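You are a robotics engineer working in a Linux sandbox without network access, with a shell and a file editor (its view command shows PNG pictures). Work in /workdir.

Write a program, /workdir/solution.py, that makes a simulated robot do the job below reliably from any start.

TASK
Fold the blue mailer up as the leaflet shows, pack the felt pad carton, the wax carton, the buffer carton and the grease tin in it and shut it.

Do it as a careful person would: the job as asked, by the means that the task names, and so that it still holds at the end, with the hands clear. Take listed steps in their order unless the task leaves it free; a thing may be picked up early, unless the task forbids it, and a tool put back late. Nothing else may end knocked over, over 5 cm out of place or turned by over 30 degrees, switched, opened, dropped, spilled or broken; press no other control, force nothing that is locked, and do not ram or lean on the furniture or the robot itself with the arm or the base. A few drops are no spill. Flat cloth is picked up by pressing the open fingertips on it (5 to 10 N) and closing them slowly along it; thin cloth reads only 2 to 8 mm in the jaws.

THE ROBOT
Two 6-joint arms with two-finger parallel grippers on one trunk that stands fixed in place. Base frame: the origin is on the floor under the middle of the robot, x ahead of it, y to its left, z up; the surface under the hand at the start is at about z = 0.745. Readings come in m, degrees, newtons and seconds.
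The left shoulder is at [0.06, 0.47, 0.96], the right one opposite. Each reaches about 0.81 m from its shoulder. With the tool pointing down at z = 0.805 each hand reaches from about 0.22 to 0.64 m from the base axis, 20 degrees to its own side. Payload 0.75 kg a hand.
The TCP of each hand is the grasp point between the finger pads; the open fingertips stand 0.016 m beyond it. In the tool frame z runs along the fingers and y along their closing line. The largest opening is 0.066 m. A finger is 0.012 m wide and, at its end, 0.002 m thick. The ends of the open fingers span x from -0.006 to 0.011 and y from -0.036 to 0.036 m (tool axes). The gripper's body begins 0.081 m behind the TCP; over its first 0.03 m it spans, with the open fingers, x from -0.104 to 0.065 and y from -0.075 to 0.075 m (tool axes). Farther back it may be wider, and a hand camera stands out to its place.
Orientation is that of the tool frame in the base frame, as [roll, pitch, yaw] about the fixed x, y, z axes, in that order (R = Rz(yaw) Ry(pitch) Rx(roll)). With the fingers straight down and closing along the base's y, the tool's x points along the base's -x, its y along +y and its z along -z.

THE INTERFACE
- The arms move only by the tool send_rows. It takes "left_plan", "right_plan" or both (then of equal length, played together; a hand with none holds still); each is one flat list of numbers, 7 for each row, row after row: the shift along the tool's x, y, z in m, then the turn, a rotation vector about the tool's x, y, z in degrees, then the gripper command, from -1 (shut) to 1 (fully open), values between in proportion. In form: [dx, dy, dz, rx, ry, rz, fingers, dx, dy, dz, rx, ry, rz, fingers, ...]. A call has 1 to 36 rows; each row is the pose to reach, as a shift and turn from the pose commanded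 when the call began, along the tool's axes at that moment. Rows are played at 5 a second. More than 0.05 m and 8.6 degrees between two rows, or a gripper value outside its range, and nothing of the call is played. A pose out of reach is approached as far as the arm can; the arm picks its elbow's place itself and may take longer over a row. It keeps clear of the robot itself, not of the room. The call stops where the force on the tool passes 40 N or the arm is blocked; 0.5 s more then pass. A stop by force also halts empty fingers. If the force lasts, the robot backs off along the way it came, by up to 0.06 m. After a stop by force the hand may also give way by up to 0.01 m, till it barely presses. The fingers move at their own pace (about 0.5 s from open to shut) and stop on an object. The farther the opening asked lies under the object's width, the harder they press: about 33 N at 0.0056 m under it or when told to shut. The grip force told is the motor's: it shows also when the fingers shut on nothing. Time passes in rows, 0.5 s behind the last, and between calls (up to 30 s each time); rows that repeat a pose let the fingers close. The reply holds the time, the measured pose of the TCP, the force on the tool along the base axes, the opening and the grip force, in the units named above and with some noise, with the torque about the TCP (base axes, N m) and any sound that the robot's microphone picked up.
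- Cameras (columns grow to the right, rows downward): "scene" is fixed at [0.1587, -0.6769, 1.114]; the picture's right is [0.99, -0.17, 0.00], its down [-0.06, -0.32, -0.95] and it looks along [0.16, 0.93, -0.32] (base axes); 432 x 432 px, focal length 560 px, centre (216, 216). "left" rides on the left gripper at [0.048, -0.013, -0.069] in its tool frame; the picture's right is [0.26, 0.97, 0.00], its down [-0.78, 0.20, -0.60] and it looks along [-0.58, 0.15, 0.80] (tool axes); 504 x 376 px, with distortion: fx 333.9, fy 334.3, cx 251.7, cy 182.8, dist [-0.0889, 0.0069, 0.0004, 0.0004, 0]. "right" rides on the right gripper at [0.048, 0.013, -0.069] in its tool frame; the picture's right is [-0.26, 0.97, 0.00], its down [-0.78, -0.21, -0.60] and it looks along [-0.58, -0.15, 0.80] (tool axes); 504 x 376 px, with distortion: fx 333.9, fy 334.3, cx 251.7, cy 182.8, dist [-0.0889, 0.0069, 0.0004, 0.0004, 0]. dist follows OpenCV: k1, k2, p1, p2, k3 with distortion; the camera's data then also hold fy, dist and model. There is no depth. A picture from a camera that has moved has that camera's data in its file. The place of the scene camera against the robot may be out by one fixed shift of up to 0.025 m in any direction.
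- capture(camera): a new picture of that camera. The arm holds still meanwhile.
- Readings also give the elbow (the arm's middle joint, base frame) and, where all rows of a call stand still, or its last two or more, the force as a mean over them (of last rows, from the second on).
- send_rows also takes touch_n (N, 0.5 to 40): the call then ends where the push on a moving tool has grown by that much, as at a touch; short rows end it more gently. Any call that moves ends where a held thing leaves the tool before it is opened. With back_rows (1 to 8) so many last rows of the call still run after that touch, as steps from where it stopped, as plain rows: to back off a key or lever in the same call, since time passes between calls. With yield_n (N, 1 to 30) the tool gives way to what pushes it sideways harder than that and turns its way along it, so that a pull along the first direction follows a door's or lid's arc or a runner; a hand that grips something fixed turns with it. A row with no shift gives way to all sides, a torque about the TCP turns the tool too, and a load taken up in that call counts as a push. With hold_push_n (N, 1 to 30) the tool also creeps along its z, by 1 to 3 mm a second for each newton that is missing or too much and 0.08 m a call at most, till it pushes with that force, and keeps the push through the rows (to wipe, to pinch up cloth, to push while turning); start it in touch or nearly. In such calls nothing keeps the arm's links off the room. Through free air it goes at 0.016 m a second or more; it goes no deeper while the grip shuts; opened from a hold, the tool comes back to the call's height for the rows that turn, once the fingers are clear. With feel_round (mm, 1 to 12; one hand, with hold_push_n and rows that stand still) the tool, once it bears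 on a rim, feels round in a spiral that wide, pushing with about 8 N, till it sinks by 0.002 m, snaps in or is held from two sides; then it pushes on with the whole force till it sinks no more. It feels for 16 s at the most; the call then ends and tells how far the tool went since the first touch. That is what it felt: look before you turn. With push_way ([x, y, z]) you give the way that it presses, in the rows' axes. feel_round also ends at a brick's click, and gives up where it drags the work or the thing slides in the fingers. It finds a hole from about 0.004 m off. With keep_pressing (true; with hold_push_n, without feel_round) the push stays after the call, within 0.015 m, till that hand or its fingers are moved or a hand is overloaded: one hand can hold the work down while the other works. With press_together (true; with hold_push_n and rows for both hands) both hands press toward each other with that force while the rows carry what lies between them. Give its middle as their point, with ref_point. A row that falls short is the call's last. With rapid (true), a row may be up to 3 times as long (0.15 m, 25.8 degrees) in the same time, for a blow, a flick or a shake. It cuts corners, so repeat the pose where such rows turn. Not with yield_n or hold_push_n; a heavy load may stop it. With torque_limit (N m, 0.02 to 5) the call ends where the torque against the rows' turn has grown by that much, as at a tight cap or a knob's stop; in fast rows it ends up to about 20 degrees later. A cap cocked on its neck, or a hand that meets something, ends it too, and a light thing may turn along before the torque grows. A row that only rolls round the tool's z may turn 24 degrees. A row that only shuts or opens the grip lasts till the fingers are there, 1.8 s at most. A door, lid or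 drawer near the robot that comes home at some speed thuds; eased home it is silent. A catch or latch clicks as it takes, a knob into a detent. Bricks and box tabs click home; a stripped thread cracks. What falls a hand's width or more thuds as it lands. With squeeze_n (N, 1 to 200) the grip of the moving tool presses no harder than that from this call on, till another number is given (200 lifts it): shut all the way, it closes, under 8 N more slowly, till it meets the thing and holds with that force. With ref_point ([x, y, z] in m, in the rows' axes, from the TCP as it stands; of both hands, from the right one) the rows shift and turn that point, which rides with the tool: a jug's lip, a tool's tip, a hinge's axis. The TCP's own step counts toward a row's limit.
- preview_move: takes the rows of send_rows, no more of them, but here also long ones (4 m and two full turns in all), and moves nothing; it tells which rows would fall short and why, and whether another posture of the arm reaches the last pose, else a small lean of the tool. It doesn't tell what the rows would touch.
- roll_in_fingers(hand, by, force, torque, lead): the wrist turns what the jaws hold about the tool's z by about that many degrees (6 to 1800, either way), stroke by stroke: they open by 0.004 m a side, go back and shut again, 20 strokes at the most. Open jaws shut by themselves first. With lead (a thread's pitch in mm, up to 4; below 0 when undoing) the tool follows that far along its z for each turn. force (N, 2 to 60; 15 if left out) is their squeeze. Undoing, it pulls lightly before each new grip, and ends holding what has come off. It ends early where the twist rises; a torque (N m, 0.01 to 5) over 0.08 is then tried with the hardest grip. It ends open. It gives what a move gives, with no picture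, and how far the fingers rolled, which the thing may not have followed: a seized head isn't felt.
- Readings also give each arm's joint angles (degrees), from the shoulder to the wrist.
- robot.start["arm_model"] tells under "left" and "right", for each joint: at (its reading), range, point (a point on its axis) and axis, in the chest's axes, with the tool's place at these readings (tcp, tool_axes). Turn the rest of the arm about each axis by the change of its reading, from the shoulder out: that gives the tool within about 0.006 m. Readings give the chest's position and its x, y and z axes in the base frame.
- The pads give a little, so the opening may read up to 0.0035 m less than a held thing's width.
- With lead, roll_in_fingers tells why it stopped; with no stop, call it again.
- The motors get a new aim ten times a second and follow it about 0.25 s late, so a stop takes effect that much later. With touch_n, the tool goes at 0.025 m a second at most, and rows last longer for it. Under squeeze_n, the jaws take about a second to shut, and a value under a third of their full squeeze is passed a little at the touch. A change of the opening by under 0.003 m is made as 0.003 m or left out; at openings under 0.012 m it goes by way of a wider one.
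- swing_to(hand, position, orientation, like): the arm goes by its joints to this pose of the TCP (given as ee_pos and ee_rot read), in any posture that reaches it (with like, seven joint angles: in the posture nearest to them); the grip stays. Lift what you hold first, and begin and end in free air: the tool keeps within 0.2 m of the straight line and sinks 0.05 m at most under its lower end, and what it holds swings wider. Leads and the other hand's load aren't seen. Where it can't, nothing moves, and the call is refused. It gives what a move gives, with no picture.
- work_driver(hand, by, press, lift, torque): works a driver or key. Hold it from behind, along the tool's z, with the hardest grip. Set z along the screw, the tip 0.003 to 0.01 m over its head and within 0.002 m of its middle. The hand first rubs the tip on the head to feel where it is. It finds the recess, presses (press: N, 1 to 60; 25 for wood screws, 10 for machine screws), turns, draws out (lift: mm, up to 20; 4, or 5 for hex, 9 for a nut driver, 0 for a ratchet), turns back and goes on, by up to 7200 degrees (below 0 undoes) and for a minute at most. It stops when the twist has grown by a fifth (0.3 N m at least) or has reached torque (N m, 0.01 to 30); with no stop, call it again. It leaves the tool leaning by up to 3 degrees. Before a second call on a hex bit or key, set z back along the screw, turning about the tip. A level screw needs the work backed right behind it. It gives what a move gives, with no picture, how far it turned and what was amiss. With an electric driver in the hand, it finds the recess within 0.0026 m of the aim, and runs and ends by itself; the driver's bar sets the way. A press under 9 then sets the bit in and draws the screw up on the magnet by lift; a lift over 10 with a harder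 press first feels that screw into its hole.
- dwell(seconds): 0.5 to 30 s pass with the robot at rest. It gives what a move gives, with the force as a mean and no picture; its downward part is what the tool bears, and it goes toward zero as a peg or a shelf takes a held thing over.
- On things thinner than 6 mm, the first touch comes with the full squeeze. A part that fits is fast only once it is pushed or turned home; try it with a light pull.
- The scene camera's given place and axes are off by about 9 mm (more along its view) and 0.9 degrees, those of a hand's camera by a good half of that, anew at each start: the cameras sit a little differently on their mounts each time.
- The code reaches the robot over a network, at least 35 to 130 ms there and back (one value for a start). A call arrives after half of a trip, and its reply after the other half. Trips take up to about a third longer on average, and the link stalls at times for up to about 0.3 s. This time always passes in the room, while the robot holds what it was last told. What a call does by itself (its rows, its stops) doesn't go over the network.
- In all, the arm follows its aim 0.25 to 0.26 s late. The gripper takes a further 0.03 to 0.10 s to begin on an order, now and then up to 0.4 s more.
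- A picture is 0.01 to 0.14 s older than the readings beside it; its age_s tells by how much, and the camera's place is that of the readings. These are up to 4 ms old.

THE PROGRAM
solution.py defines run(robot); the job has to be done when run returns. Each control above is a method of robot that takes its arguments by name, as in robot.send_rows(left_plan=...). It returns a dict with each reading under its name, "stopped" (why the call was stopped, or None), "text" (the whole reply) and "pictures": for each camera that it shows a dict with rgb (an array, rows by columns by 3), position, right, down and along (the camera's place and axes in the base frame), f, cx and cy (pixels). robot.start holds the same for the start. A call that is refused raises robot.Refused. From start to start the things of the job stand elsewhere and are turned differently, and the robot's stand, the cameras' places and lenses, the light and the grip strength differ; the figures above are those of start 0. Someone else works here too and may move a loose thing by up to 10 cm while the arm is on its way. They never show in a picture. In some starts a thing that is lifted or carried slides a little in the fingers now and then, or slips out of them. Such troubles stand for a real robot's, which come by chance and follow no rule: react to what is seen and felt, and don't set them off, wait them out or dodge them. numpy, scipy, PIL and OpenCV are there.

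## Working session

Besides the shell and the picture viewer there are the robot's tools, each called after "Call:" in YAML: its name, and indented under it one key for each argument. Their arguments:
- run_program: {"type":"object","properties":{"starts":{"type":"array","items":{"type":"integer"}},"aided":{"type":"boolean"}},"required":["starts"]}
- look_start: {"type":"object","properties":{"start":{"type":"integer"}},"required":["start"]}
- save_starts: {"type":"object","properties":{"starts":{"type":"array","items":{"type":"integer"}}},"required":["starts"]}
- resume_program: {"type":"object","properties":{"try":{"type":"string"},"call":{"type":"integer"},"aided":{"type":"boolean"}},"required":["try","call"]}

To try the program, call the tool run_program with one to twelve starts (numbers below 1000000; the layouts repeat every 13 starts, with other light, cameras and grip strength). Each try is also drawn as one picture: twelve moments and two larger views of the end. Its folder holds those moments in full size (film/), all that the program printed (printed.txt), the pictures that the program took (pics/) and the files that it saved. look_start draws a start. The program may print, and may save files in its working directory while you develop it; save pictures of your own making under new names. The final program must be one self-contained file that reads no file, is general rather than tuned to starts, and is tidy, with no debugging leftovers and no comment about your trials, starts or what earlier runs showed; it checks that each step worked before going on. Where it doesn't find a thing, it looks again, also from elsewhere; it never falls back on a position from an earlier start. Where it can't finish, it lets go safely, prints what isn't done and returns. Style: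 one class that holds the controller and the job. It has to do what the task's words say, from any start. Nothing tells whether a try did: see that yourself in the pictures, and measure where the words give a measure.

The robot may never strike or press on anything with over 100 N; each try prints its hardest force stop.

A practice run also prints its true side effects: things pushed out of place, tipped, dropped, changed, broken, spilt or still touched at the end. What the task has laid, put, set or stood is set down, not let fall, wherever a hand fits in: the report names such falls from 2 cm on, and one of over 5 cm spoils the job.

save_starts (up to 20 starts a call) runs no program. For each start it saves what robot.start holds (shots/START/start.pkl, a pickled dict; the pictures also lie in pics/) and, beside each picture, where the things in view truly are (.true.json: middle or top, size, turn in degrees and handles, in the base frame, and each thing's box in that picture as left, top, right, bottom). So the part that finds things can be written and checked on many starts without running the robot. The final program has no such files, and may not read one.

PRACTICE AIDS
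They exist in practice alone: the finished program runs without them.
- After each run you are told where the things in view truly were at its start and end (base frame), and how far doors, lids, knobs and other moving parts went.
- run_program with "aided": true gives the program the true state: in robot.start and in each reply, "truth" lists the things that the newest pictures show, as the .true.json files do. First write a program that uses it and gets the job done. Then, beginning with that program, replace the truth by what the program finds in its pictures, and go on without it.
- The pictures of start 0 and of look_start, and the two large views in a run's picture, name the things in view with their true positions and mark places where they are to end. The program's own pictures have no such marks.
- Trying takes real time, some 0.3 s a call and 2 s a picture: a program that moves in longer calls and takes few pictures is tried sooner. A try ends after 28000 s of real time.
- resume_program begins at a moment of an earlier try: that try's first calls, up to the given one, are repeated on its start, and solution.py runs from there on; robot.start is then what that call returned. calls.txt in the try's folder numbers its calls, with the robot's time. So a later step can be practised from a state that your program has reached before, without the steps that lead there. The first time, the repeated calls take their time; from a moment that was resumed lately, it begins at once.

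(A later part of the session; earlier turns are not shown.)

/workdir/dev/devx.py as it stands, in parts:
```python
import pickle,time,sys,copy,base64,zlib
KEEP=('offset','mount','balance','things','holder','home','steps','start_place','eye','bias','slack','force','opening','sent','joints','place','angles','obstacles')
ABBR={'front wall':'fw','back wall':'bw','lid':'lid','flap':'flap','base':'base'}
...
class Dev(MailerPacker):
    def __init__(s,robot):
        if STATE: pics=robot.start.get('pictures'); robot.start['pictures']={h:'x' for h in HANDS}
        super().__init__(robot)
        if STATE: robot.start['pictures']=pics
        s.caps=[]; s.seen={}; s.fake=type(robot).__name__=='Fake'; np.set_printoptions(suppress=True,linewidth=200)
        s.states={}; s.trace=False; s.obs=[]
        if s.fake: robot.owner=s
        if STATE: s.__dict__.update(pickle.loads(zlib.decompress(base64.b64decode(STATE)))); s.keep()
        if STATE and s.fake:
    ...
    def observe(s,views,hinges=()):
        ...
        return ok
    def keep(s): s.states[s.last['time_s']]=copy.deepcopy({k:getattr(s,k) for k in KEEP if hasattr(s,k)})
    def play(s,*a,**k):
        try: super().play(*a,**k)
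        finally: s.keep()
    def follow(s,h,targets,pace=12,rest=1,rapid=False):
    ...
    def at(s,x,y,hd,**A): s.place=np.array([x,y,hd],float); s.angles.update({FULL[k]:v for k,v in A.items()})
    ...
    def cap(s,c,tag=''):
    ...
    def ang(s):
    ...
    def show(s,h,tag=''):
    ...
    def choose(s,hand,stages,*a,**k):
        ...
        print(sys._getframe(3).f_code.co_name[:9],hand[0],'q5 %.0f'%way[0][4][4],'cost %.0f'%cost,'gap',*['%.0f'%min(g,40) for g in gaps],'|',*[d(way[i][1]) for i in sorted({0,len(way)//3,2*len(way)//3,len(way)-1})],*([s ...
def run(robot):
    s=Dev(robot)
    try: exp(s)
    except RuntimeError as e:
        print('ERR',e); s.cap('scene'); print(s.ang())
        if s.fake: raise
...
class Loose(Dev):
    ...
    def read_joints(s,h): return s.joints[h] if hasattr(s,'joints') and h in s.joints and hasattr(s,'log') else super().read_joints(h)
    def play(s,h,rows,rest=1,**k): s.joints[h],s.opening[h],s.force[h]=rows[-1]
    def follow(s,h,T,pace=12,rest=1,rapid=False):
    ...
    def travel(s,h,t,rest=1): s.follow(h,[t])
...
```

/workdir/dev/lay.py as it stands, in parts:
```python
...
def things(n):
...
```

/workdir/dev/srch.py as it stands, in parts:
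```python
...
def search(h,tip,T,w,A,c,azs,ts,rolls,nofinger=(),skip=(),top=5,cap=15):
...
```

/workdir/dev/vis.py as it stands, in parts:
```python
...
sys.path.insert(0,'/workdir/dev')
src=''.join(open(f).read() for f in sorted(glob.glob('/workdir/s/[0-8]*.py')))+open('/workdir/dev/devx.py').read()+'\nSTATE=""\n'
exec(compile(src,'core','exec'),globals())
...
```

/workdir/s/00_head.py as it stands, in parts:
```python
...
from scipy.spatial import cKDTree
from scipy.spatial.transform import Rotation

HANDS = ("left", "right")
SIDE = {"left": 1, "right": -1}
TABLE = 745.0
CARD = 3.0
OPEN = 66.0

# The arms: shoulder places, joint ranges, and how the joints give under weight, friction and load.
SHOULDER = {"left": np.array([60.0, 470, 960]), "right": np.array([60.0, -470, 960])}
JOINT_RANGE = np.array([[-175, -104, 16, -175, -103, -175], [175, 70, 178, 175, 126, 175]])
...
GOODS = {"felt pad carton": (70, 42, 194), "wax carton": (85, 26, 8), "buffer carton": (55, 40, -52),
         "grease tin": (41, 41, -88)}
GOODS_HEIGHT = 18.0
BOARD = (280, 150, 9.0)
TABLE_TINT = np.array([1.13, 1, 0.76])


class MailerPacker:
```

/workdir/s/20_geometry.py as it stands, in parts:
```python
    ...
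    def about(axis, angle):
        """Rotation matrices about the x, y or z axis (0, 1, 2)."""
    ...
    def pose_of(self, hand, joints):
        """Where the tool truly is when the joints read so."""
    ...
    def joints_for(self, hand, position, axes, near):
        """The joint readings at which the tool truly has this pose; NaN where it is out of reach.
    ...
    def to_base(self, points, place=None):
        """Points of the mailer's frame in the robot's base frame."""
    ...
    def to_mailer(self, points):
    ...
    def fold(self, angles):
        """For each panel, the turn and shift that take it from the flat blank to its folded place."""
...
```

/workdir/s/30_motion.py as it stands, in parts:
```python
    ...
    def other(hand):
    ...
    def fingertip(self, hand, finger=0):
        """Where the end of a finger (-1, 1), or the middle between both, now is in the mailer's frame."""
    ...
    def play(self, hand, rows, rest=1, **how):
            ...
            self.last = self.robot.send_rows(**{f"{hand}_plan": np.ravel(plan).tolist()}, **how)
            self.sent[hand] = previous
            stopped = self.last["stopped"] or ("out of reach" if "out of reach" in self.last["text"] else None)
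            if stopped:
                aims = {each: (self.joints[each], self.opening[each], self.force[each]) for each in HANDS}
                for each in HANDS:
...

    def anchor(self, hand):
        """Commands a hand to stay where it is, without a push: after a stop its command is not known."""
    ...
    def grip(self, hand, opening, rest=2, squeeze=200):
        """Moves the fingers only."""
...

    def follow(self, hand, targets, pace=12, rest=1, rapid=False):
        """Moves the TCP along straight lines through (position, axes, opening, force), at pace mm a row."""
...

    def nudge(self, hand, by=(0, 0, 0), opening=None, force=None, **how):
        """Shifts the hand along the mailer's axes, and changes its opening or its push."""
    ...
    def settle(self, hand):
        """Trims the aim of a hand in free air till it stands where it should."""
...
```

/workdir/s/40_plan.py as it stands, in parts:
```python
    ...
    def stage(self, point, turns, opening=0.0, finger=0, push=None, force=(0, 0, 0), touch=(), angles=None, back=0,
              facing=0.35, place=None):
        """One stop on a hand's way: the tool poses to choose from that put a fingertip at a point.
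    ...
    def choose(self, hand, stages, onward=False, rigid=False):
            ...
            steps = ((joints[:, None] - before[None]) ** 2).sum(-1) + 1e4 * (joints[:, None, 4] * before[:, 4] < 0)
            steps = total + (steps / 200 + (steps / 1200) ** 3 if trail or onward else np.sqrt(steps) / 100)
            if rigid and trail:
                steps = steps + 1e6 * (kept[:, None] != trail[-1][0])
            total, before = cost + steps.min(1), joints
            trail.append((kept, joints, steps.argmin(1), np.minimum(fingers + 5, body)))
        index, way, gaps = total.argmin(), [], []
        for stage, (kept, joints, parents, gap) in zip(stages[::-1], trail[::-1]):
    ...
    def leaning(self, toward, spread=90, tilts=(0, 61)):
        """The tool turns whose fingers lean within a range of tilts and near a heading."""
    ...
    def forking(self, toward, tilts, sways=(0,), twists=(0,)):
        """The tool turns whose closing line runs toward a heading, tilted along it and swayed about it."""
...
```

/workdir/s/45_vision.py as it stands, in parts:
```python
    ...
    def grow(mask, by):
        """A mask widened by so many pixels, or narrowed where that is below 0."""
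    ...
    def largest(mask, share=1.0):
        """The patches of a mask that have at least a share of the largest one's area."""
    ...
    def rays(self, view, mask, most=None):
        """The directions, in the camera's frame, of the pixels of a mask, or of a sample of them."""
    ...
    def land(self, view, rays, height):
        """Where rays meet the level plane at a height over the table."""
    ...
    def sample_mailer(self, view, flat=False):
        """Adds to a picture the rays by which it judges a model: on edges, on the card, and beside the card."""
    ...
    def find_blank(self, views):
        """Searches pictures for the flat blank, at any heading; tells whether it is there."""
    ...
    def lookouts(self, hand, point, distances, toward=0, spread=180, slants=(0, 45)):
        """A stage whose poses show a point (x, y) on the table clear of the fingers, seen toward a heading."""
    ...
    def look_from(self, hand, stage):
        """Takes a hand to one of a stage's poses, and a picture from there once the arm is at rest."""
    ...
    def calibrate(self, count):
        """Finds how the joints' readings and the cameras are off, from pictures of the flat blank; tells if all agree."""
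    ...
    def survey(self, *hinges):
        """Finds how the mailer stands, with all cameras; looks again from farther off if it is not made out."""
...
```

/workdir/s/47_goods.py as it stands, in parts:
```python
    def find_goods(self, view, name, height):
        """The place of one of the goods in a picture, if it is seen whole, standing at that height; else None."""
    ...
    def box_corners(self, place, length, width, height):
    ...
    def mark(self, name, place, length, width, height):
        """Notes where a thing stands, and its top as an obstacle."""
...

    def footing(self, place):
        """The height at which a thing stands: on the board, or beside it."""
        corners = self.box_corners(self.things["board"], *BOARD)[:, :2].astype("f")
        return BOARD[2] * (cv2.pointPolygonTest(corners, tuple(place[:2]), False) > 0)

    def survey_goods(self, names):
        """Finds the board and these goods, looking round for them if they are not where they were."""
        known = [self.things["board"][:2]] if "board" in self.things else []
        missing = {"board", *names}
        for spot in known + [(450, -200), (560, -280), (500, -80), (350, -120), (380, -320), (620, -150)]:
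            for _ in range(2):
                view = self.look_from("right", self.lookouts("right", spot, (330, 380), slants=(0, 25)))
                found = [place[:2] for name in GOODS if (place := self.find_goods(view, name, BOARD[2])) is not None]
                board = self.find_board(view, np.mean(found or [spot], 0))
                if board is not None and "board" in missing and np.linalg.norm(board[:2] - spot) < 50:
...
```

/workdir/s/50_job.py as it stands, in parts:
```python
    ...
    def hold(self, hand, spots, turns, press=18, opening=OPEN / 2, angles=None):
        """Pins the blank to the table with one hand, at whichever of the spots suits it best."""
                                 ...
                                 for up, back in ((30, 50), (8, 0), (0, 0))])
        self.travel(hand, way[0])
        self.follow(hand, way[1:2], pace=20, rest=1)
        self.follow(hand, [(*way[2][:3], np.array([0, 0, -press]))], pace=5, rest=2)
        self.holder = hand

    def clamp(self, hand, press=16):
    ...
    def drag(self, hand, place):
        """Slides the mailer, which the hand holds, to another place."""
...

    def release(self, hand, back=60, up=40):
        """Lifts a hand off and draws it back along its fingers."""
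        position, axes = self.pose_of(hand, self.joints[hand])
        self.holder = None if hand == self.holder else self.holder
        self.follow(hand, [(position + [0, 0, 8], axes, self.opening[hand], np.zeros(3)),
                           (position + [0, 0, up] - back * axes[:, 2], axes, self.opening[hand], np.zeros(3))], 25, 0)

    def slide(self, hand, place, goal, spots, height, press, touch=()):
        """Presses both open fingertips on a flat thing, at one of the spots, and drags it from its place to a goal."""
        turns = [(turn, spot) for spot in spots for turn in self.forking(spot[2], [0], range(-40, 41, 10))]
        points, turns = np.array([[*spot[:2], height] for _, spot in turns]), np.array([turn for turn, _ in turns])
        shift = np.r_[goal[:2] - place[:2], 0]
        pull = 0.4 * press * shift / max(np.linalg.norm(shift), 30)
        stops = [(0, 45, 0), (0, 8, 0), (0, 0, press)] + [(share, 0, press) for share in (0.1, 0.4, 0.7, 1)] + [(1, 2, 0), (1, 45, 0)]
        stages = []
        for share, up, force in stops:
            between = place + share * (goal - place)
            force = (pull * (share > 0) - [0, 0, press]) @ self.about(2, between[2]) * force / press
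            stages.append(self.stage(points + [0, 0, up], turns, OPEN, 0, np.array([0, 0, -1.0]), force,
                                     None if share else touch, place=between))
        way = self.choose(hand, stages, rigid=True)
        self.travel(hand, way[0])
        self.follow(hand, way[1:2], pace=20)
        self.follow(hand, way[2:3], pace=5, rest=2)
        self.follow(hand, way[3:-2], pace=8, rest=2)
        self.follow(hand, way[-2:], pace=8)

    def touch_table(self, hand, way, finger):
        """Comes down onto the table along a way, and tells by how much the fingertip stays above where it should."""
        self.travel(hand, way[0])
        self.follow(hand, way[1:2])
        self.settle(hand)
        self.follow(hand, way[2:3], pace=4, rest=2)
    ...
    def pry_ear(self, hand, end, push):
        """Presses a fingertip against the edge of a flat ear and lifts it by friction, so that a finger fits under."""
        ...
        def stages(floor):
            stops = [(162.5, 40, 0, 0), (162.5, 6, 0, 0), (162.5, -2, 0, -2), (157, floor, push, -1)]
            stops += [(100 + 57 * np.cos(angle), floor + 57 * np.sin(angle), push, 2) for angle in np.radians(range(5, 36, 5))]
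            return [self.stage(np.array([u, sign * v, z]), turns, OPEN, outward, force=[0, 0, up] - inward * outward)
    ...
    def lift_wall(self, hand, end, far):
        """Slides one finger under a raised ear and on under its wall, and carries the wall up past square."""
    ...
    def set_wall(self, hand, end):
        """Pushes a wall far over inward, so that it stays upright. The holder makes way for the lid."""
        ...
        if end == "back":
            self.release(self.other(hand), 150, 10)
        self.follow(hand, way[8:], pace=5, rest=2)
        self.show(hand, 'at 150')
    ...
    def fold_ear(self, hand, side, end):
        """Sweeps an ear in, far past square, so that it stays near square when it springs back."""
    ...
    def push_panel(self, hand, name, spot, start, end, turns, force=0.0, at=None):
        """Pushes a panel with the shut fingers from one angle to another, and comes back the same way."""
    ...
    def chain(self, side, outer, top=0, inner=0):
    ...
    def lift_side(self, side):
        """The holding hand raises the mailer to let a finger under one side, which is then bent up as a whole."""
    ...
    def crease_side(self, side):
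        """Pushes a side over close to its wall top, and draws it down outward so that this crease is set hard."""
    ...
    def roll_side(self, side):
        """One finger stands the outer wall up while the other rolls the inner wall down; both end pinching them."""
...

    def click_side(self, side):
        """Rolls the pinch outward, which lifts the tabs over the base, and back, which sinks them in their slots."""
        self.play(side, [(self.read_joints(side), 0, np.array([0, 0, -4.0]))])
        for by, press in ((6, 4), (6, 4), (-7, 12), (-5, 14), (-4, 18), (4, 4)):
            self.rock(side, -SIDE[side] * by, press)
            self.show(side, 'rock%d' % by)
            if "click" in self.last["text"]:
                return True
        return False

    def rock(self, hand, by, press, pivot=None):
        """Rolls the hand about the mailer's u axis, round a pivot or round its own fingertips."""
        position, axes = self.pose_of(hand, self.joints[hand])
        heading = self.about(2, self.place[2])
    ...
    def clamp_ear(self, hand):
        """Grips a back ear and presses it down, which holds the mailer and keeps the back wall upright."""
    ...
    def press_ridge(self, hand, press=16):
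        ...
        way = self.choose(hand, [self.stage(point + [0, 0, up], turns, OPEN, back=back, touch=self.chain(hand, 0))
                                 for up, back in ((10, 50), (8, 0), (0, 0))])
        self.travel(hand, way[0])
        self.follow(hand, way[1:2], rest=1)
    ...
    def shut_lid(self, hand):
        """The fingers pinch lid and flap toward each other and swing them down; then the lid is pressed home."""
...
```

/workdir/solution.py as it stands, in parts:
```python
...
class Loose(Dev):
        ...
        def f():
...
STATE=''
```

```bash
cd /workdir; cp s/50_job.py dev/old_job_92.py; python3 - <<'P'
import re
p='/workdir/s/50_job.py'; t=open(p).read()
def sub(a,b,n=1):
    global t
    assert t.count(a)>=1,a
    t=t.replace(a,b) if n==0 else t.replace(a,b,n)
def func(name,new):
    global t
    m=re.search(r'    def %s\(self.*?(?=\n    def |\Z)'%name,t,re.S); t=t[:m.start()]+new.strip('\n')+'\n'+t[m.end():]
func('hold','''
    def approach(self, hand, target):
        """Takes a hand to where it begins to take hold, and makes sure that the mailer has not been moved."""
        self.travel(hand, target)
        place, angles = self.place, self.angles
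        self.observe([self.sample_mailer(self.view(camera)) for camera in ("scene", self.other(hand))])
        moved = np.abs(self.place - place) > [8, 8, 4]
        if moved.any():
            raise RuntimeError("the mailer has been moved")
        self.place, self.angles = place, angles

    def pinch(self, hand, least, most, squeeze=200):
        """Shuts the fingers on something of such a thickness."""
        self.grip(hand, 0, 3 if squeeze > 30 else 6, squeeze)
        self.show(hand, 'pinch')
        if not least <= self.last[f"{hand}_width"] * 1000 <= most:
            raise RuntimeError(f"the {hand} hand did not get hold")

    def pin_base(self, hand, end):
        """Presses the base on the table, for work on the front or the back wall."""
        spots = [(u, SIDE[hand] * v, CARD) for u in ((-75, -55, -35) if end == "back" else (26, 32)) for v in (55, 70)]
        turns = self.leaning(-80 * SIDE[hand], 40, (20, 61))
        points, turns = np.repeat(spots, len(turns), 0), np.tile(turns, (len(spots), 1, 1))
        way = self.choose(hand, [self.stage(points + [0, 0, up], turns, push=DOWN, back=back,
                                            angles={f"{end} wall": 120 if end == "back" else 140})
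                                 for up, back in ((30, 50), (8, 0), (0, 0))])
        self.approach(hand, way[0])
        self.follow(hand, way[1:2], pace=20)
        self.follow(hand, [(*way[2][:3], 20 * DOWN)], pace=5, rest=2)
''')
m=list(re.finditer(r'    def pin_base\(self.*?(?=\n    def |\Z)',t,re.S))[1]; t=t[:m.start()]+t[m.end()+1:]
sub('''        self.travel(hand, way[0])
        self.follow(hand, way[1:], rest=1)
        self.grip(hand, 0, 3)
''','''        self.approach(hand, way[0])
        self.follow(hand, way[1:])
        self.pinch(hand, 0.5, 5)
''')
sub('''        self.holder = None if hand == self.holder else self.holder
''','')
func('slide','''
    def slide(self, hand, place, goal, spots, height, press, touch=()):
        """Presses both open fingertips on a flat thing, at one of the spots, then twists and drags it toward a goal.

        The fingertips creep on it, so they move briskly, and farther than the thing is to go.
        """
        pairs = [((u, v, height), turn) for u, v, toward in spots for turn in self.forking(toward, [0], range(-40, 41, 10))]
        points, turns = (np.array(part) for part in zip(*pairs))
        start, end = (self.to_base(points, each) - [0, 0, TABLE] for each in (place, goal))
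        shift = (end - start).mean(0)
        pull, stages = 0.4 * shift / max(np.linalg.norm(shift), 30), []
        for share, twist, up, push in ((0, 0, 45, 0 * DOWN), (0, 0, 8, 0 * DOWN), (0, 0, 0, DOWN), (0, 1.8, 0, DOWN),
                                       (0.1, 1.8, 0, DOWN + pull), (1.08, 1.8, 0, DOWN + pull), (1.08, 1.8, 0, DOWN + pull),
                                       (1.08, 1.8, 4, 0 * DOWN), (1.08, 1.8, 45, 0 * DOWN)):
            stages.append(self.stage(start + share * (end - start) + [0, 0, up],
                                     self.about(2, place[2] + twist * (goal[2] - place[2])) @ turns, 58, 0, DOWN,
                                     press * push, None if share else touch, place=(0, 0, 0)))
        way = self.choose(hand, stages, rigid=True)
        self.travel(hand, way[0])
        self.follow(hand, way[1:2], pace=20)
        self.follow(hand, way[2:3], pace=5)
        if goal[2] != place[2]:
            self.follow(hand, way[3:4], rest=0, rapid=True)
        self.follow(hand, way[4:], pace=36, rest=0)
''')
sub("np.radians(range(5, 36, 5))","np.radians(range(7, 36, 7))")
sub('''            self.release(self.other(hand), 150, 10)
''','''            self.let_go(150)
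''')
func('click_side','''
    def click_side(self, side):
        """Rolls the pinch outward, which lifts the tabs over the base; then rocks it lightly till they click home."""
        self.play(side, [(self.read_joints(side), 0, 4 * DOWN)])
        for squeeze, rocks in ((200, [(6, 4)]), (14, [(4, 3), (-7, 6), (-5, 8), (-4, 8), (6, 3)]),
                               (9, [(5, 3), (-5, 6), (-5, 8), (5, 3)])):
            self.grip(side, 0, 4, squeeze)
            for by, press in rocks:
                if self.clicked:
                    return
                self.rock(side, -SIDE[side] * by, press)
                self.show(side, 'sq%d rock%d' % (squeeze, by))
''')
sub('''        self.travel(hand, way[0])
        self.follow(hand, way[1:])
        self.grip(hand, 0, 3)
        self.nudge(hand, end - start, force=(-3, 0, -16), pace=4, rest=2)
''','''        self.travel(hand, way[0])
        self.follow(hand, way[1:])
        self.pinch(hand, 0.5, 8)
        self.nudge(hand, end - start, force=(-3, 0, -8), pace=4, rest=2)
''')
sub('''        self.travel(hand, way[0])
        self.follow(hand, way[1:])
        self.grip(hand, 0, 3)
        self.nudge(hand, force=(0, 0, -press), rest=2)
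''','''        self.approach(hand, way[0])
        self.follow(hand, way[1:])
        self.pinch(hand, 5, 14)
        self.nudge(hand, force=(0, 0, -press), rest=2)
''')
sub('''                                 for up, back in ((10, 50), (8, 0), (0, 0))])
        self.travel(hand, way[0])''','''                                 for up, back in ((10, 50), (8, 0), (0, 0))])
        self.approach(hand, way[0])''')
t+='''
    def carry(self, name):
        """Takes one of the goods by its top, lightly, and sets it down on its spot in the mailer."""
        hand, (length, width, _), place = "right", GOODS[name], self.things[name]
        flips = range(0, 360, 30 if length == width else 180)
        held = self.forking(90, [0], range(-40, 41, 10))
        taken, held = np.vstack([self.about(2, flip) @ held for flip in flips]), np.tile(held, (len(flips), 1, 1))
        low, slot = self.footing(place) + 7, np.array([*SLOTS[name], CARD + 7])
        stages = [self.stage(np.array([0, 0, z]), taken, opening, back=back, touch=[name], place=place)
                  for z, opening, back in ((low + 20, width + 18, 30), (low, width + 18, 0), (105, width, 0))]
        stages += [self.stage(slot + [0, 0, up], held, opening, touch=[name])
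                   for up, opening in ((95, width), (25, width), (0, width), (0, width + 8), (30, width + 8), (95, width + 8))]
        way = self.choose(hand, stages, rigid=True)
        self.travel(hand, way[0])
        self.settle(hand)
        self.follow(hand, way[1:2], rest=2)
        self.pinch(hand, width - 5, width + 3, 7)
        del self.obstacles[name]
        self.carried, shut = name, [(*stop[:2], 0, *stop[3:]) for stop in way]
        self.follow(hand, shut[2:3], pace=20, rest=0)
        self.travel(hand, shut[3])
        self.follow(hand, shut[4:5])
        self.settle(hand)
        self.follow(hand, [(*shut[5][:3], DOWN)], pace=6, rest=2)
        self.show(hand, 'down')
        self.carried = None
        self.grip(hand, width + 8)
        self.follow(hand, way[7:], rest=0)
'''
t=t.replace("np.array([0, 0, -1.0])","DOWN")
open(p,'w').write(t)

p='/workdir/s/00_head.py'; t=open(p).read()
sub("OPEN = 66.0\n","OPEN = 66.0\nDOWN = np.array([0, 0, -1.0])\n")
sub("GOODS_HEIGHT = 18.0\n",'''SLOTS = dict(zip(GOODS, [(4, -44), (4, 2), (25, 46), (-27, 46)]))
GOODS_HEIGHT = 18.0
''')
open(p,'w').write(t)

p='/workdir/s/10_init.py'; t=open(p).read()
sub("        self.holder = None\n","        self.clicked = False\n        self.holder = self.hold = self.home = None\n        self.table_end = np.inf\n")
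open(p,'w').write(t)

p='/workdir/s/30_motion.py'; t=open(p).read()
sub("            self.sent[hand] = previous\n","            self.sent[hand] = previous\n            self.clicked |= \"click\" in self.last[\"text\"]\n")
open(p,'w').write(t)

p='/workdir/s/47_goods.py'; t=open(p).read()
sub('''    def footing(self, place):
        """The height at which a thing stands: on the board, or beside it."""
        corners = self.box_corners(self.things["board"], *BOARD)[:, :2].astype("f")
        return BOARD[2] * (cv2.pointPolygonTest(corners, tuple(place[:2]), False) > 0)
''','''    def footing(self, place):
        """The height at which a thing stands: on the board, in the mailer or on the table."""
        for under, size in ((self.things["board"], BOARD), (self.place, (123, 200, CARD))):
            if cv2.pointPolygonTest(self.box_corners(under, *size)[:, :2].astype("f"), tuple(place[:2]), False) > 0:
                return size[2]
        return 0.0

    def find_table_end(self, view):
        """Notes how far to the right a picture shows the table to go."""
        colour = np.log((view["rgb"] + 6) / TABLE_TINT)
        wood = self.largest(self.grow(np.abs(colour - colour[..., 1:2]).max(2) < 0.1, -3) & (view["rgb"].max(2) > 60))
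        if wood.sum() > 5000:
            self.table_end = min(self.table_end, np.percentile(self.land(view, self.rays(view, wood, 3000), 0)[:, 1], 1))
''')
sub('''                found = [place[:2]''','''                self.find_table_end(view)
                found = [place[:2]''')
open(p,'w').write(t)
P
cat > s/60_steps.py <<'E'

    # ---- the job ----

    def let_go(self, back=60):
        """Takes the holding hand off the mailer."""
        hand, pinned = self.holder, self.hold and self.hold[0] == self.pin_base
        self.holder = self.hold = None
        if hand:
            if not pinned:
                self.nudge(hand, force=(0, 0, 0), rest=0)
                self.grip(hand, max(self.opening[hand], 36))
            self.release(hand, back, 10)

    def back_off(self):
        """Opens both hands and draws them back, as far as they can be."""
        self.holder = self.hold = self.carried = None
        for hand in HANDS:
            try:
                self.anchor(hand)
                if self.fingertip(hand)[2] < 260:
                    self.grip(hand, min(self.last[f"{hand}_width"] * 1000 + 14, OPEN))
                    self.release(hand, 70, 20)
            except (RuntimeError, self.robot.Refused) as trouble:
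                print(f"the {hand} hand could not draw back: {trouble}")

    def secure(self, *hold):
        """Holds the mailer in a certain way, given as a method, a hand and what else that takes."""
        if hold != self.hold:
            if self.hold:
                self.let_go()
                self.survey()
            hold[0](*hold[1:])
            self.holder, self.hold = hold[1], hold
            self.survey()

    def is_at(self, goal, within=(20, 20, 6)):
        return (np.abs(self.place - goal) < within).all()

    def bring(self, hand, goal):
        """Has a hand clamp the front wall, and hold the mailer so at a place."""
        self.secure(self.clamp, hand)
        if not self.is_at(goal, (12, 12, 5)):
            self.drag(hand, goal)
            self.survey()

    def seek_blank(self):
        """Finds the flat blank in the scene picture and the left hand's, looking round for it if need be."""
        for spot in (None, (380, 220), (380, 380), (400, 60)):
            if spot:
                self.look_from("left", self.lookouts("left", spot, (380, 430)))
            if self.find_blank([self.sample_mailer(self.view(camera), True) for camera in ("left", "scene")]):
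                return
        raise RuntimeError("the blank is not found")

    def take_bearings(self, count):
        for _ in range(3):
            if self.calibrate(count):
                return
            self.seek_blank()
        raise RuntimeError("the cameras do not agree on the blank")

    def shift_board(self, goal, names):
        """Drags the board, with these goods on it, toward a place; tells whether it got there."""
        spots = [(u, v, 0) for u in range(-60, 61, 6) for v in (-20, 0, 20)]
        for _ in range(4):
            place = self.things["board"]
            if np.linalg.norm(goal - place[:2]) < 18:
                return True
            self.slide("right", place, np.r_[goal, place[2]], spots, BOARD[2], 20, ["board"])
            self.things["board"] = np.r_[goal, place[2]]
            self.survey_goods(names)
        return False

    def shift_blank(self, goal):
        """Drags and twists the blank, while its front wall lies flat, till it is near to a place."""
        for _ in range(7):
            if self.is_at(goal):
                return
            self.let_go()
            turn = np.clip(goal[2] - self.place[2], -13, 13)
            if abs(turn) < 5 or not self.is_at(goal, (50, 50, 180)):
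                turn, spots = 0, [(u, 0, toward) for u in (-15, 15) for toward in (0, 45, 90, 135)]
            else:
                spots = [(u, -136 * np.sign(turn), 90) for u in (-46, 46)] + [(-94, -100 * np.sign(turn), 0)]
            step = np.r_[goal[:2], self.place[2] + turn]
            self.slide("left", self.place, step, spots, CARD, 16)
            self.place = step
            self.survey()

    def lay_out(self):
        """Gets to know the table, and puts the blank where both arms reach it, clear of the board and the leaflet."""
        self.seek_blank()
        self.take_bearings(4)
        x, y, _ = self.place
        back = self.to_base(self.panel_points["flap"])[:, 0].max() + 25
        self.obstacles["leaflet"] = np.array([(back + 0.4 * z, y + aside, TABLE + z)
                                              for aside in range(-260, 261, 20) for z in range(0, 261, 20)])
        self.survey_goods(GOODS)
        self.home = self.things["board"]
        for _ in range(2):
            board = self.things["board"]
            edge = self.box_corners(board, *BOARD)[:, 1].max()
            self.shift_board(board[:2] - [0, max(min(edge + 90, board[1] - self.table_end - 80), 0)], GOODS)
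        self.survey()
        self.spots = {"back": np.array([np.clip(x + 15, x - 55, 380), 205, 8]), "front": np.array([410, 190, -6])}
        self.shift_blank(self.spots["back"])
        self.take_bearings(9)

    def raise_wall(self, end):
        """Does the next thing toward standing a wall up: prising its ear up, lifting it, or creasing it hard."""
        wall, ear = f"{end} wall", f"left {end} ear"
        if not self.is_at(self.spots[end], (35, 30, 12)):
            self.shift_blank(self.spots[end])
        self.secure(self.pin_base, "right", end)
        if self.angles[wall] > 35:
            self.set_wall("left", end)
        elif self.angles[ear] > 7 or self.angles[wall] > 8:
            self.lift_wall("left", end, 120 if end == "back" else 110)
        else:
            self.pry_ear("left", end, 6)

    def tuck_ear(self, side, end):
        self.bring(self.other(side), (410, 170, 0))
        self.right_back_wall(side)
        self.fold_ear(side, side, end)

    def right_back_wall(self, hand, least=70):
        """Pushes the back wall upright by a wing, if it leans."""
        if self.angles["back wall"] < least:
            self.push_panel(hand, "back wall", (190, SIDE[hand] * 130), self.angles["back wall"] - 10, 94,
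                            self.leaning(-90 * SIDE[hand], 90, (10, 61)), 1, f"{hand} wing")
            self.survey("back wall")

    def raise_side(self, side):
        self.bring(self.other(side), (410, 185, 10) if side == "right" else (460, 70, 25))
        self.right_back_wall(side, 80)
        self.lift_side(side)

    def curl_side(self, side):
        self.bring(self.other(side), (380, 125, 28) if side == "right" else (460, 70, 25))
        self.right_back_wall(side, 78)
        self.crease_side(side)

    def lock_side(self, side):
        """Rolls a side down and clicks it home. For the first side, the back wall is held upright by its far ear."""
        holder, first = self.other(side), not self.is_locked(self.other(side))
        self.bring(holder, (380, 125, 28) if side == "right" else (460, 70, 25))
        self.right_back_wall(side, 78)
        self.clicked = False
        self.roll_side(side)
        self.show(side, 'rolled')
        if first:
            self.let_go(50)
            self.holder, self.hold = holder, (self.clamp_ear, holder)
            self.clamp_ear(holder)
        else:
            self.nudge(holder, force=(0, 0, -8))
        self.click_side(side)
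        self.nudge(side, force=(0, 0, 0), rest=0)
        self.grip(side, 30)
        self.release(side, 70, 10)
        if self.clicked:
            self.angles.update({**self.chain(side, 89, 89, 89), f"{side} front ear": 90, f"{side} back ear": 90,
                                "back wall": 88, "front wall": 88})
        else:
            self.angles.update(self.chain(side, 45, 60, 55))

    def is_locked(self, side):
        return self.angles[f"{side} outer wall"] > 80 and self.angles[f"{side} inner wall"] > 75

    def is_packed(self, name):
        u, v, _ = self.to_mailer(self.box_corners(self.things[name], *GOODS[name][:2], 0)).T
        return np.abs(u - 3).max() < 62 and np.abs(v).max() < 88

    def look_inside(self, names):
        """Looks into the mailer for these goods; returns those that are not seen there."""
        names = set(names)
        for toward in (0, 90, -90):
            view = self.look_from("right", self.lookouts("right", self.place[:2], (250, 290), self.place[2] + toward, 45, (0, 15)))
            for name in sorted(names):
                place = self.find_goods(view, name, CARD)
                if place is not None and self.footing(place) == CARD:
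                    self.mark(name, place, *GOODS[name][:2], CARD + GOODS_HEIGHT)
                    names.remove(name)
            if not names:
                break
        return names

    def pack(self, name):
        if not self.is_at(PACKING_PLACE):
            self.bring("left", PACKING_PLACE)
        self.let_go()
        self.survey()
        self.survey_goods([name] if self.footing(self.things[name]) != CARD else [])
        try:
            self.carry(name)
        except RuntimeError as trouble:
            print(trouble)
            self.back_off()
        self.survey_goods(self.look_inside([name]))

    def crease_lid(self, hand, fold):
        if not self.is_at(SHUTTING_PLACE):
            self.bring("left", SHUTTING_PLACE)
        self.secure(self.clamp_side, self.other(hand))
        fold(hand)

    def shut(self):
        self.secure(self.press_ridge, "left")
        self.shut_lid("right")
        self.release("right")
        self.let_go()
        self.angles["lid"] = 90

    def tidy_up(self):
        """Slides the shut mailer out of the way, and the board back to where it stood."""
        self.survey_goods([])
        if np.linalg.norm(self.home[:2] - self.things["board"][:2]) > 18:
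            goal = np.array([self.place[0], self.box_corners(self.home, *BOARD)[:, 1].max() + 160, self.place[2]])
            if goal[1] > self.place[1] + 20:
                self.slide("left", self.place, goal, [(0, 0, 90), (0, 0, 0)], 68, 12, ["lid"])
                self.place = goal
                self.survey("lid")
            self.shift_board(self.home[:2], [])

    def steps(self):
        """The job in its order: what is to be so, how to tell, how to work toward it, and what hinges that turns."""
        def past(name, angle):
            return lambda: self.angles[name] > angle

        for end in ("back", "front"):
            yield (f"{end} wall up", past(f"{end} wall", 68), lambda: self.raise_wall(end), [f"{end} wall", f"left {end} ear"], 8)
        for side in HANDS:
            for end in ("front", "back"):
                yield (f"{side} {end} ear in", past(f"{side} {end} ear", 68), lambda: self.tuck_ear(side, end),
                       [f"{end} wall", f"{side} {end} ear"], 3)
        for side in HANDS[::-1]:
            hinges = ["back wall", *self.chain(side, 0)]
            yield f"{side} side raised", past(f"{side} outer wall", 20), lambda: self.raise_side(side), hinges, 3
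            yield f"{side} side creased", past(f"{side} wall top", 40), lambda: self.curl_side(side), hinges, 3
            yield f"{side} side locked", lambda: self.is_locked(side), lambda: self.lock_side(side), hinges, 4
        for name in GOODS:
            yield f"{name} packed", lambda: self.is_packed(name), lambda: self.pack(name), None, 4
        yield "flap folded", past("flap", 75), lambda: self.crease_lid("right", self.fold_flap), ["lid", "flap"], 3
        for hand in HANDS[::-1]:
            yield f"{hand} wing folded", past(f"{hand} wing", 80), lambda: self.crease_lid(hand, self.fold_wing), ["lid", f"{hand} wing"], 3
        yield "lid shut", past("lid", 86), self.shut, ["lid"], 3
        yield ("board back in its place", lambda: np.linalg.norm(self.home[:2] - self.things["board"][:2]) < 25,
               self.tidy_up, None, 2)

    def see_to(self, what, done, work, hinges, tries):
        """Works at a step and looks at the outcome, till it is done or the tries are used up."""
        for _ in range(tries):
            if done():
                return
            try:
                work()
            except (RuntimeError, self.robot.Refused) as trouble:
                print(f"{what}: {trouble}")
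                self.back_off()
                hinges = hinges or []
            if hinges is not None:
                self.survey(*hinges)
        if not done():
            raise RuntimeError(f"it did not get the {what}")
E
python3 - <<'P'
p='/workdir/s/00_head.py'; t=open(p).read()
t=t.replace("TABLE_TINT = np.array([1.13, 1, 0.76])\n","TABLE_TINT = np.array([1.13, 1, 0.76])\n\nPACKING_PLACE = (400, 70, 30)\nSHUTTING_PLACE = (410, 70, -20)\n")
open(p,'w').write(t)
p='/workdir/dev/devx.py'; t=open(p).read()
t=t.replace("'holder','home',","'holder','home','spots','table_end','step','holdname',")
t=t.replace("    def keep(s): s.states","    def keep(s):\n        s.holdname=s.hold and (s.hold[0].__name__,*s.hold[1:])\n        s.states")
t=t.replace("if STATE: s.__dict__.update(pickle.loads(zlib.decompress(base64.b64decode(STATE)))); s.keep()","s.step=-1\n        if STATE:\n            s.__dict__.update(pickle.loads(zlib.decompress(base64.b64decode(STATE)))); hn=getattr(s,'holdname',None); s.hold=hn and (getattr(s,hn[0]),*hn[1:]); s.keep()")
t=t.replace("def run(robot):\n    s=Dev(robot)","""    def pinch(s,h,a,b,sq=200):
        if s.fake: return s.grip(h,0,3,sq)
        return super().pinch(h,a,b,sq)
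    def survey_goods(s,n):
        if s.fake: return
        super().survey_goods(n); T={t['name'].replace('spares ',''):t for t in s.last.get('truth') or []}
        print('@%.0f board'%s.last['time_s'],s.things['board'].round(),'end %.0f'%s.table_end,*[k[:4]+str((s.things[k][:2]-np.array(T[k]['centre'][:2])*1000).round()) for k in ['board',*n] if k in T])
    def job(s,first=None,last=99):
        if s.step<0: s.lay_out(); s.step=0; s.keep()
        first=s.step if first is None else first
        for i,st in enumerate(s.steps()):
            if first<=i<=last:
                s.step=i; print('==',i,st[0],'@%.0f'%s.last['time_s']); s.see_to(*st)
def run(robot):
    s=Dev(robot)""")
open(p,'w').write(t)
P
cat > dev/e50.py <<'E'
def exp(s):
    if s.fake:
        s.seek_blank=lambda:s.at(360,341,26); s.calibrate=lambda n:True; s.table_end=-400; s.mark('board',np.array([453,-15,-11.]),*BOARD)
        def sg(n):
            b=s.things['board']
            for (k,g),(u,v) in zip(GOODS.items(),((-98,0),(-30,0),(36,0),(106,42))):
                if k in n: s.mark(k,np.r_[s.to_base([u,v,0],b)[:2],b[2]+90],*g[:2],27)
            s.mark('board',b,*BOARD)
        s.survey_goods=sg
        pe=s.pry_ear
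        def pry(h,e,p): pe(h,e,p); s.angles[f'{h} {e} ear']=12
        s.pry_ear=pry; ck=s.click_side
        def cl(h): ck(h); s.clicked=True
        s.click_side=cl
        def li(n):
            for k in n: s.mark(k,np.r_[s.to_base([*SLOTS[k],0])[:2],s.place[2]],*GOODS[k][:2],21)
            return []
        s.look_inside=li
    s.job()
E
START=6 dev/mk2.sh dev/e50.py > /tmp/o.txt; grep -v "^park\|^survey\|^look_from" /tmp/o.txt | cut -c1-190
```

```text
dev/mk2.sh: line 14: 12576 Killed                     python3 dev/dry2.py ${START:-4} $2 2> /tmp/err
```

```bash
cd /workdir; sed -i 's/^python3 dev\/dry2.py/ulimit -v 5000000; python3 -u dev\/dry2.py/' dev/mk2.sh; TB=12 START=6 dev/mk2.sh dev/e50.py > /tmp/o.txt; grep -v "^park\|^survey\|^look_from" /tmp/o.txt | cut -c1-190; free -m | head -2
```

```text
slide r q5 34 cost 15 gap 22 12 13 13 40 40 40 40 40 | 53/40/0 53/40/0 53/40/0 53/40/0
slide l q5 72 cost 6 gap 40 40 40 40 40 40 40 40 40 | 180/30/0 180/30/0 180/30/0 180/30/0
slide l q5 70 cost 3 gap 40 40 40 40 40 40 40 40 40 | 180/30/0 157/30/-0 157/30/-0 157/30/-0
== 0 back wall up @0
pin_base r q5 24 cost 3 gap 21 16 19 | 56/36/34 56/36/34 56/36/34
pry_ear l q5 68 cost 1 gap 40 40 40 40 40 40 40 40 40 40 40 | -161/21/-20 -161/21/-20 -161/21/-20 -161/21/-20
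pry_ear l q5 68 cost 1 gap 40 40 40 40 40 40 40 40 40 40 40 | -161/21/-20 -161/21/-20 -161/21/-20 -161/21/-20
lift_wall l q5 -63 cost 114 gap 40 23 15 19 19 20 23 11 10 11 10 11 16 13 5 14 10 10 | -90/56/-90 -100/56/-90 -106/73/-179 -98/71/-157 lw:b[-35   1 -74] 7 lbe:b[ 47  14 -40] 24
lift_wall l q5 -59 cost 130 gap 13 13 14 17 11 10 11 10 11 16 13 5 14 10 10 | -90/56/-90 -98/71/-112 -98/71/173 -98/71/-157 lw:b[-35   1 -74] 7 lbe:b[ 47  14 -40] 24
set_wall l q5 97 cost 64 gap 20 3 6 7 7 8 8 10 11 11 11 10 | -135/57/165 -153/67/-177 -135/57/-135 -143/50/-127 lw:b[-58 -10 -92] 4 lw:f 10
back wall up: the left arm cannot follow its way
  File "/workdir/solution.py", line 1590, in choose
    s.stg=stages; return super().choose(hand,stages,*a,**k)
  File "/workdir/solution.py", line 407, in choose
    steps = ((joints[:, None] - before[None]) ** 2).sum(-1) + 1e4 * (joints[:, None, 4] * before[:, 4] < 0)
numpy._core._exceptions._ArrayMemoryError: Unable to allocate 1.12 GiB for an array with shape (4564, 5503, 6) and data type float64
During handling of the above exception, another exception occurred:
Traceback (most recent call last):
  File "/workdir/dev/dry2.py", line 26, in <module>
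    os.chdir('/tmp'); t=time.time(); f=Fake(int(sys.argv[1])); runpy.run_path('/workdir/solution.py')['run'](f)
  File "/workdir/solution.py", line 1625, in run
    finally: pickle.dump(s.obs,open('obs.pkl','wb')); pickle.dump(s.states,open('states.pkl','wb')); pickle.dump(s.caps,open('caps.pkl','wb')); pickle.dump([({}, {k:v for k,v in s.last.items
_pickle.PicklingError: Can't pickle <class '<run_path>.Dev'>: import of module '<run_path>' failed
               total        used        free      shared  buff/cache   available
Mem:            3984         302        3747          13         118        3682
```

```bash
cd /workdir; sed -i "s/'steps','start_place',//" dev/devx.py; python3 - <<'P'
p='/workdir/s/40_plan.py'; t=open(p).read()
a=t.index("            steps = ((joints[:, None] - before[None]) ** 2)"); b=t.index("            steps = total + (steps")
t=t[:a]+"""            steps = cdist(joints, before, "sqeuclidean") + 1e4 * (joints[:, None, 4] * before[:, 4] < 0)
"""+t[b:]
t=t.replace("""            total, before = cost + steps.min(1), joints
            trail.append((kept, joints, steps.argmin(1), np.minimum(fingers + 5, body)))
""","""            total = cost + steps.min(1)
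            best = np.argsort(total)[:1500]
            total, before = total[best], joints[best]
            trail.append((kept[best], before, steps.argmin(1)[best], np.minimum(fingers + 5, body)[best]))
""")
open(p,'w').write(t)
p='/workdir/s/00_head.py'; t=open(p).read()
t=t.replace("from scipy.spatial.transform","from scipy.spatial.distance import cdist\nfrom scipy.spatial.transform")
open(p,'w').write(t)
p='/workdir/s/60_steps.py'; t=open(p).read()
t=t.replace("""                print(f"{what}: {trouble}")
""","""                print(f"{what}: {trouble}")
                self.note_trouble()
""")
open(p,'w').write(t)
p='/workdir/dev/devx.py'; t=open(p).read()
t=t.replace("    def job(s,","""    def note_trouble(s):
        import traceback
        print('   at',*['%s:%d'%(f.name,f.lineno) for f in traceback.extract_tb(sys.exc_info()[2])[1:] if f.name not in('<lambda>',)])
        if s.fake or getattr(s,'strict',False): raise KeyboardInterrupt
    def job(s,""")
t=t.replace("    except RuntimeError as e:\n        print('ERR',e); s.cap('scene'); print(s.ang())","    except (RuntimeError,KeyboardInterrupt) as e:\n        print('ERR',e); s.cap('scene'); print(s.ang())")
open(p,'w').write(t)
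P
TB=2 START=6 dev/mk2.sh dev/e50.py > /tmp/o.txt; grep -v "^park\|^survey\|^look_from" /tmp/o.txt | cut -c1-190 | tail -6; sed -n "$(grep -o 'set_wall:[0-9]*' /tmp/o.txt | cut -d: -f2)p" solution.py
```

```text
back wall up: the left arm cannot follow its way
   at raise_wall:1360 set_wall:983 release:880 follow:1560 follow:348
ERR 

    if s.fake or getattr(s,'strict',False): raise KeyboardInterrupt
KeyboardInterrupt
        self.release(hand, 90, 10)
```

```bash
cd /workdir; python3 - <<'P'
import re
p='/workdir/s/30_motion.py'; t=open(p).read()
a=t.index("    def follow("); b=t.index("    def nudge(")
t=t[:a]+'''    def rows_along(self, hand, targets, pace, degrees=6):
        """The rows that take the TCP along straight lines through (position, axes, opening, force); None if it cannot go so."""
        rows, joints = [], self.joints[hand]
        start = (*self.pose_of(hand, self.joints[hand]), self.opening[hand], self.force[hand])
        for target in targets:
            turn = Rotation.from_matrix(start[1].T @ target[1]).as_rotvec()
            count = 1 + int(max(np.linalg.norm(target[0] - start[0]) / pace, np.degrees(np.linalg.norm(turn)) / degrees))
            for share in np.arange(1, count + 1) / count:
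                position, _, opening, force = (a + share * (b - a) for a, b in zip(start[:4], target))
                axes = start[1] @ Rotation.from_rotvec(share * turn).as_matrix()
                joints = self.joints_for(hand, position, axes, joints)
                rows.append((joints, opening, force))
            start = target
        joints = np.array([self.joints[hand]] + [row[0] for row in rows])
        inside = (joints[1:] > JOINT_RANGE[0] - 2) & (joints[1:] < JOINT_RANGE[1] + 2)
        return rows if inside.all() and np.abs(np.diff(joints, axis=0)).max() < 60 else None

    def follow(self, hand, targets, pace=12, rest=1, rapid=False):
        """Moves the TCP along straight lines, at pace mm a row."""
        rows = self.rows_along(hand, targets, pace, 18 if rapid else 6)
        if not rows:
            raise RuntimeError(f"the {hand} arm cannot follow its way")
        self.play(hand, rows, rest, rapid=rapid)

'''+t[b:]
open(p,'w').write(t)
p='/workdir/s/50_job.py'; t=open(p).read()
m=re.search(r'    def release\(self.*?(?=\n    def )',t,re.S)
t=t[:m.start()]+'''    def release(self, hand, back=60, up=40):
        """Lifts a hand off and draws it back along its fingers, as far as the arm can."""
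        position, axes = self.pose_of(hand, self.joints[hand])
        for share in (1, 0.7, 0.4, 0.1):
            ends = (position + [0, 0, 8], position + [0, 0, up] - share * back * axes[:, 2])
            rows = self.rows_along(hand, [(end, axes, self.opening[hand], np.zeros(3)) for end in ends], 25)
            if rows:
                self.play(hand, rows, 0)
                return
'''+t[m.end():]
open(p,'w').write(t)
P
TB=2 START=6 dev/mk2.sh dev/e50.py > /tmp/o.txt; grep -v "^park\|^survey\|^look_from" /tmp/o.txt | cut -c1-190 | tail -n +10
```

```text
set_wall l q5 97 cost 64 gap 20 3 6 7 7 8 8 10 11 11 11 10 | -135/57/165 -153/67/-177 -135/57/-135 -143/50/-127 lw:b[-58 -10 -92] 4 lw:f 10
== 1 front wall up @0
slide l q5 37 cost 11 gap 40 28 20 20 40 40 40 40 40 | 0/0/-0 0/0/-23 0/0/-23 0/0/-23
slide l q5 58 cost 3 gap 40 40 40 40 40 40 40 40 40 | 90/20/-0 79/20/-0 79/20/-0 79/20/-0
pin_base r q5 30 cost 28 gap 16 7 3 | 90/50/75 90/50/75 90/50/75 rfe:b[ 40 -33 -60] 4 rw:b[-40  69 -78] 7
pry_ear l q5 49 cost 1 gap 40 32 28 28 32 38 40 40 40 40 40 | -145/12/-35 -145/12/-35 -145/12/-35 -145/12/-35
pry_ear l q5 49 cost 1 gap 40 32 28 24 28 30 36 40 40 40 40 | -145/12/-35 -145/12/-35 -145/12/-35 -145/12/-35
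lift_wall l q5 67 cost 71 gap 40 23 15 19 19 20 23 13 21 26 34 21 22 39 18 39 40 38 | -90/56/-90 -80/56/-90 -81/61/-24 -79/51/-41
lift_wall l q5 61 cost 83 gap 13 13 14 17 13 21 26 34 21 22 39 18 39 40 38 | -90/56/-90 -72/63/-63 -79/51/-11 -79/51/-41
set_wall l q5 -26 cost 41 gap 5 11 9 12 17 21 25 29 29 29 28 25 | -14/41/179 -0/40/-180 -0/40/-180 -0/40/-180 lfe:f 59 fw:f 60
== 2 left front ear in @0
clamp r q5 32 cost 2 gap 39 19 | 90/40/-0 90/40/-0
fold_ear l q5 53 cost 7 gap 36 16 29 27 29 29 29 29 29 24 16 14 12 | -68/54/113 -79/51/109 -79/51/109 -101/51/101
== 3 left back ear in @0
fold_ear l q5 87 cost 15 gap 32 17 25 21 20 20 21 22 22 18 13 14 10 | -112/54/-128 -112/54/-113 -90/60/-90 -81/61/-84
== 4 right front ear in @0
clamp l q5 42 cost 2 gap 40 37 | -90/20/180 -90/20/180
fold_ear r q5 -23 cost 14 gap 26 17 20 19 17 20 20 28 26 26 16 13 10 | 79/51/101 79/51/101 79/51/146 101/51/169 fw:f 11 rbe:b[ 53 -99 -74] 24
== 5 right back ear in @0
fold_ear r q5 -60 cost 44 gap 23 7 27 24 16 19 21 22 22 20 13 14 10 | 101/51/154 90/60/90 90/60/90 81/61/84 rbe:f 8 rw:b[-78  43 -75] 21
== 6 right side raised @0
push_pane r q5 -56 cost 144 gap 16 32 29 28 | 81/61/-156 68/54/-128 81/61/-171 90/60/-180
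lift_side r q5 45 cost 8 gap 19 27 30 40 40 40 40 40 37 | 90/37/90 90/37/90 90/37/90 90/37/90
== 7 right side creased @0
crease_si r q5 67 cost 10 gap 22 30 40 40 40 40 37 32 27 20 11 19 30 24 19 30 25 | 90/30/90 90/45/90 90/45/90 90/45/90
== 8 right side locked @0
roll_side r q5 63 cost 65 gap 24 24 23 31 17 19 17 12 10 9 5 | 78/56/97 78/56/97 43/28/133 -11/20/-168 left:b[  20   40 -184] 5 fw:b[ 41  35 -57] 7
clamp_ear l q5 54 cost 1 gap 33 21 | 10/20/-0 10/20/-0
== 9 left side raised @0
clamp r q5 63 cost 1 gap 40 20 | 90/30/-0 90/30/-0
lift_side l q5 56 cost 8 gap 39 23 23 20 25 28 25 34 26 | -134/46/-56 -134/46/-56 -134/46/-56 -121/41/-66
== 10 left side creased @0
crease_si l q5 44 cost 13 gap 32 39 40 40 40 24 22 22 21 21 21 21 21 21 30 35 39 | -97/48/109 -90/45/90 -90/45/90 -90/45/90
== 11 left side locked @0
roll_side l q5 51 cost 111 gap 15 30 26 26 29 24 17 10 7 15 13 | -55/60/71 -55/60/71 -31/36/36 11/20/-12 fw:f 8 low:b[-27 -10 -59] 22
== 12 felt pad carton packed @0
clamp l q5 39 cost 1 gap 40 30 | -90/20/-180 -90/20/-180
carry r q5 31 cost 1863 gap 31 8 40 2 -4 -5 -5 -5 2 | 49/20/180 -0/20/180 -0/20/180 -0/20/180 lid:b[-107  -18 -100] -4 fw:b[ 44 -27 -59] 5
== 13 wax carton packed @0
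carry r q5 97 cost 1598 gap 18 -7 30 27 14 4 3 16 27 | -131/30/0 -0/30/0 -0/30/0 -0/30/0 rwt:b[-107   16 -105] -5 row:b[-107   16 -105] -5
== 14 buffer carton packed @0
carry r q5 -41 cost 21031 gap 36 6 40 13 6 -4 -4 4 13 | 49/40/0 -0/40/0 -0/40/0 -0/40/0 low:b[-29 -59 -84] -3 fw:b[-28 -54 -83] -2
== 15 grease tin packed @0
carry r q5 54 cost 125 gap 40 10 40 10 4 -6 -7 7 10 | -41/20/-0 -0/20/0 -0/20/0 -0/20/0 fw:f -5 wax carton:f 3
== 16 flap folded @0
clamp l q5 24 cost 108 gap -4 -15 | -90/50/0 -90/50/0 right:b[ 45 -20 -91] -10 right:f 0
clamp_sid l q5 35 cost 3 gap 25 15 | 0/20/-0 0/20/-0
bend r q5 92 cost 90 gap 40 7 7 7 7 7 7 7 7 7 29 40 | 95/20/174 39/33/-125 20/83/-92 23/60/-102 flap:b[ 30   0 -55] 9 left:b[-130   35  -81] 18
flatten r q5 69 cost 9 gap 36 19 40 40 40 40 39 32 27 24 | 90/30/0 90/30/0 90/30/0 90/30/0
== 17 right wing folded @0
bend r q5 -47 cost 46 gap 40 20 20 20 20 20 20 17 13 13 31 39 | 91/70/178 67/69/178 20/68/179 41/68/179
flatten r q5 -78 cost 2 gap 40 20 40 40 40 40 38 31 25 21 | 80/90/-180 80/90/-180 80/90/-180 80/90/-180
== 18 left wing folded @0
clamp_sid r q5 72 cost 7 gap 26 7 | -0/30/0 -0/30/0 fw:f 9 rw:b[ 80 -13 -53] 15
bend l q5 -93 cost 47 gap 40 20 20 20 20 20 20 17 13 13 31 39 | -91/70/-178 -67/69/-178 -20/68/-179 -41/68/-179
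flatten l q5 -88 cost 2 gap 40 17 40 40 40 39 33 28 24 22 | -80/80/180 -80/80/180 -80/80/180 -80/80/180
== 19 lid shut @0
press_rid l q5 65 cost 4 gap 29 11 10 | -90/30/180 -90/30/180 -90/30/180 lbe:f 11 lfe:f 12
shut_lid r q5 71 cost 76 gap 29 12 7 7 15 26 26 26 26 18 28 32 31 | 126/53/129 121/36/144 32/41/-115 90/30/-180 lid:b[ 49   7 -56] 8 flap:b[ 45   7 -53] 11
== 20 board back in its place @0
slide l q5 59 cost 9 gap 34 22 18 18 40 40 40 40 40 | -90/40/180 -90/40/180 -90/40/180 -90/40/180
slide r q5 43 cost 19 gap 40 30 22 22 40 40 40 40 40 | 99/40/-0 99/40/-0 99/40/-0 99/40/-0
dry ok: robot 972 s, cpu 36.7 s, max rotvec step 12.0
```

```bash
cd /workdir
sed 's/    s.job()/    s.job(None,LAST)/' dev/e50.py > dev/ej.py; cat > dev/j.sh <<'E'
#!/bin/bash
# j.sh LAST [RUN [CALL]] : job build up to step LAST; PRE = python lines run before the job; NODRY skips the dry run
cd /workdir; (sed "s/    s.job(None,LAST)/    ${PRE:-pass}; s.job(${FIRST:-None},$1)/" dev/ej.py) > /tmp/ej.py; dev/mk2.sh /tmp/ej.py $2 $3 > /tmp/o.txt; tail -${N:-1} /tmp/o.txt | cut -c1-190
E
chmod +x dev/j.sh; START=6 dev/j.sh 1
```

```text
dry ok: robot 223 s, cpu 9.7 s, max rotvec step 12.0
```

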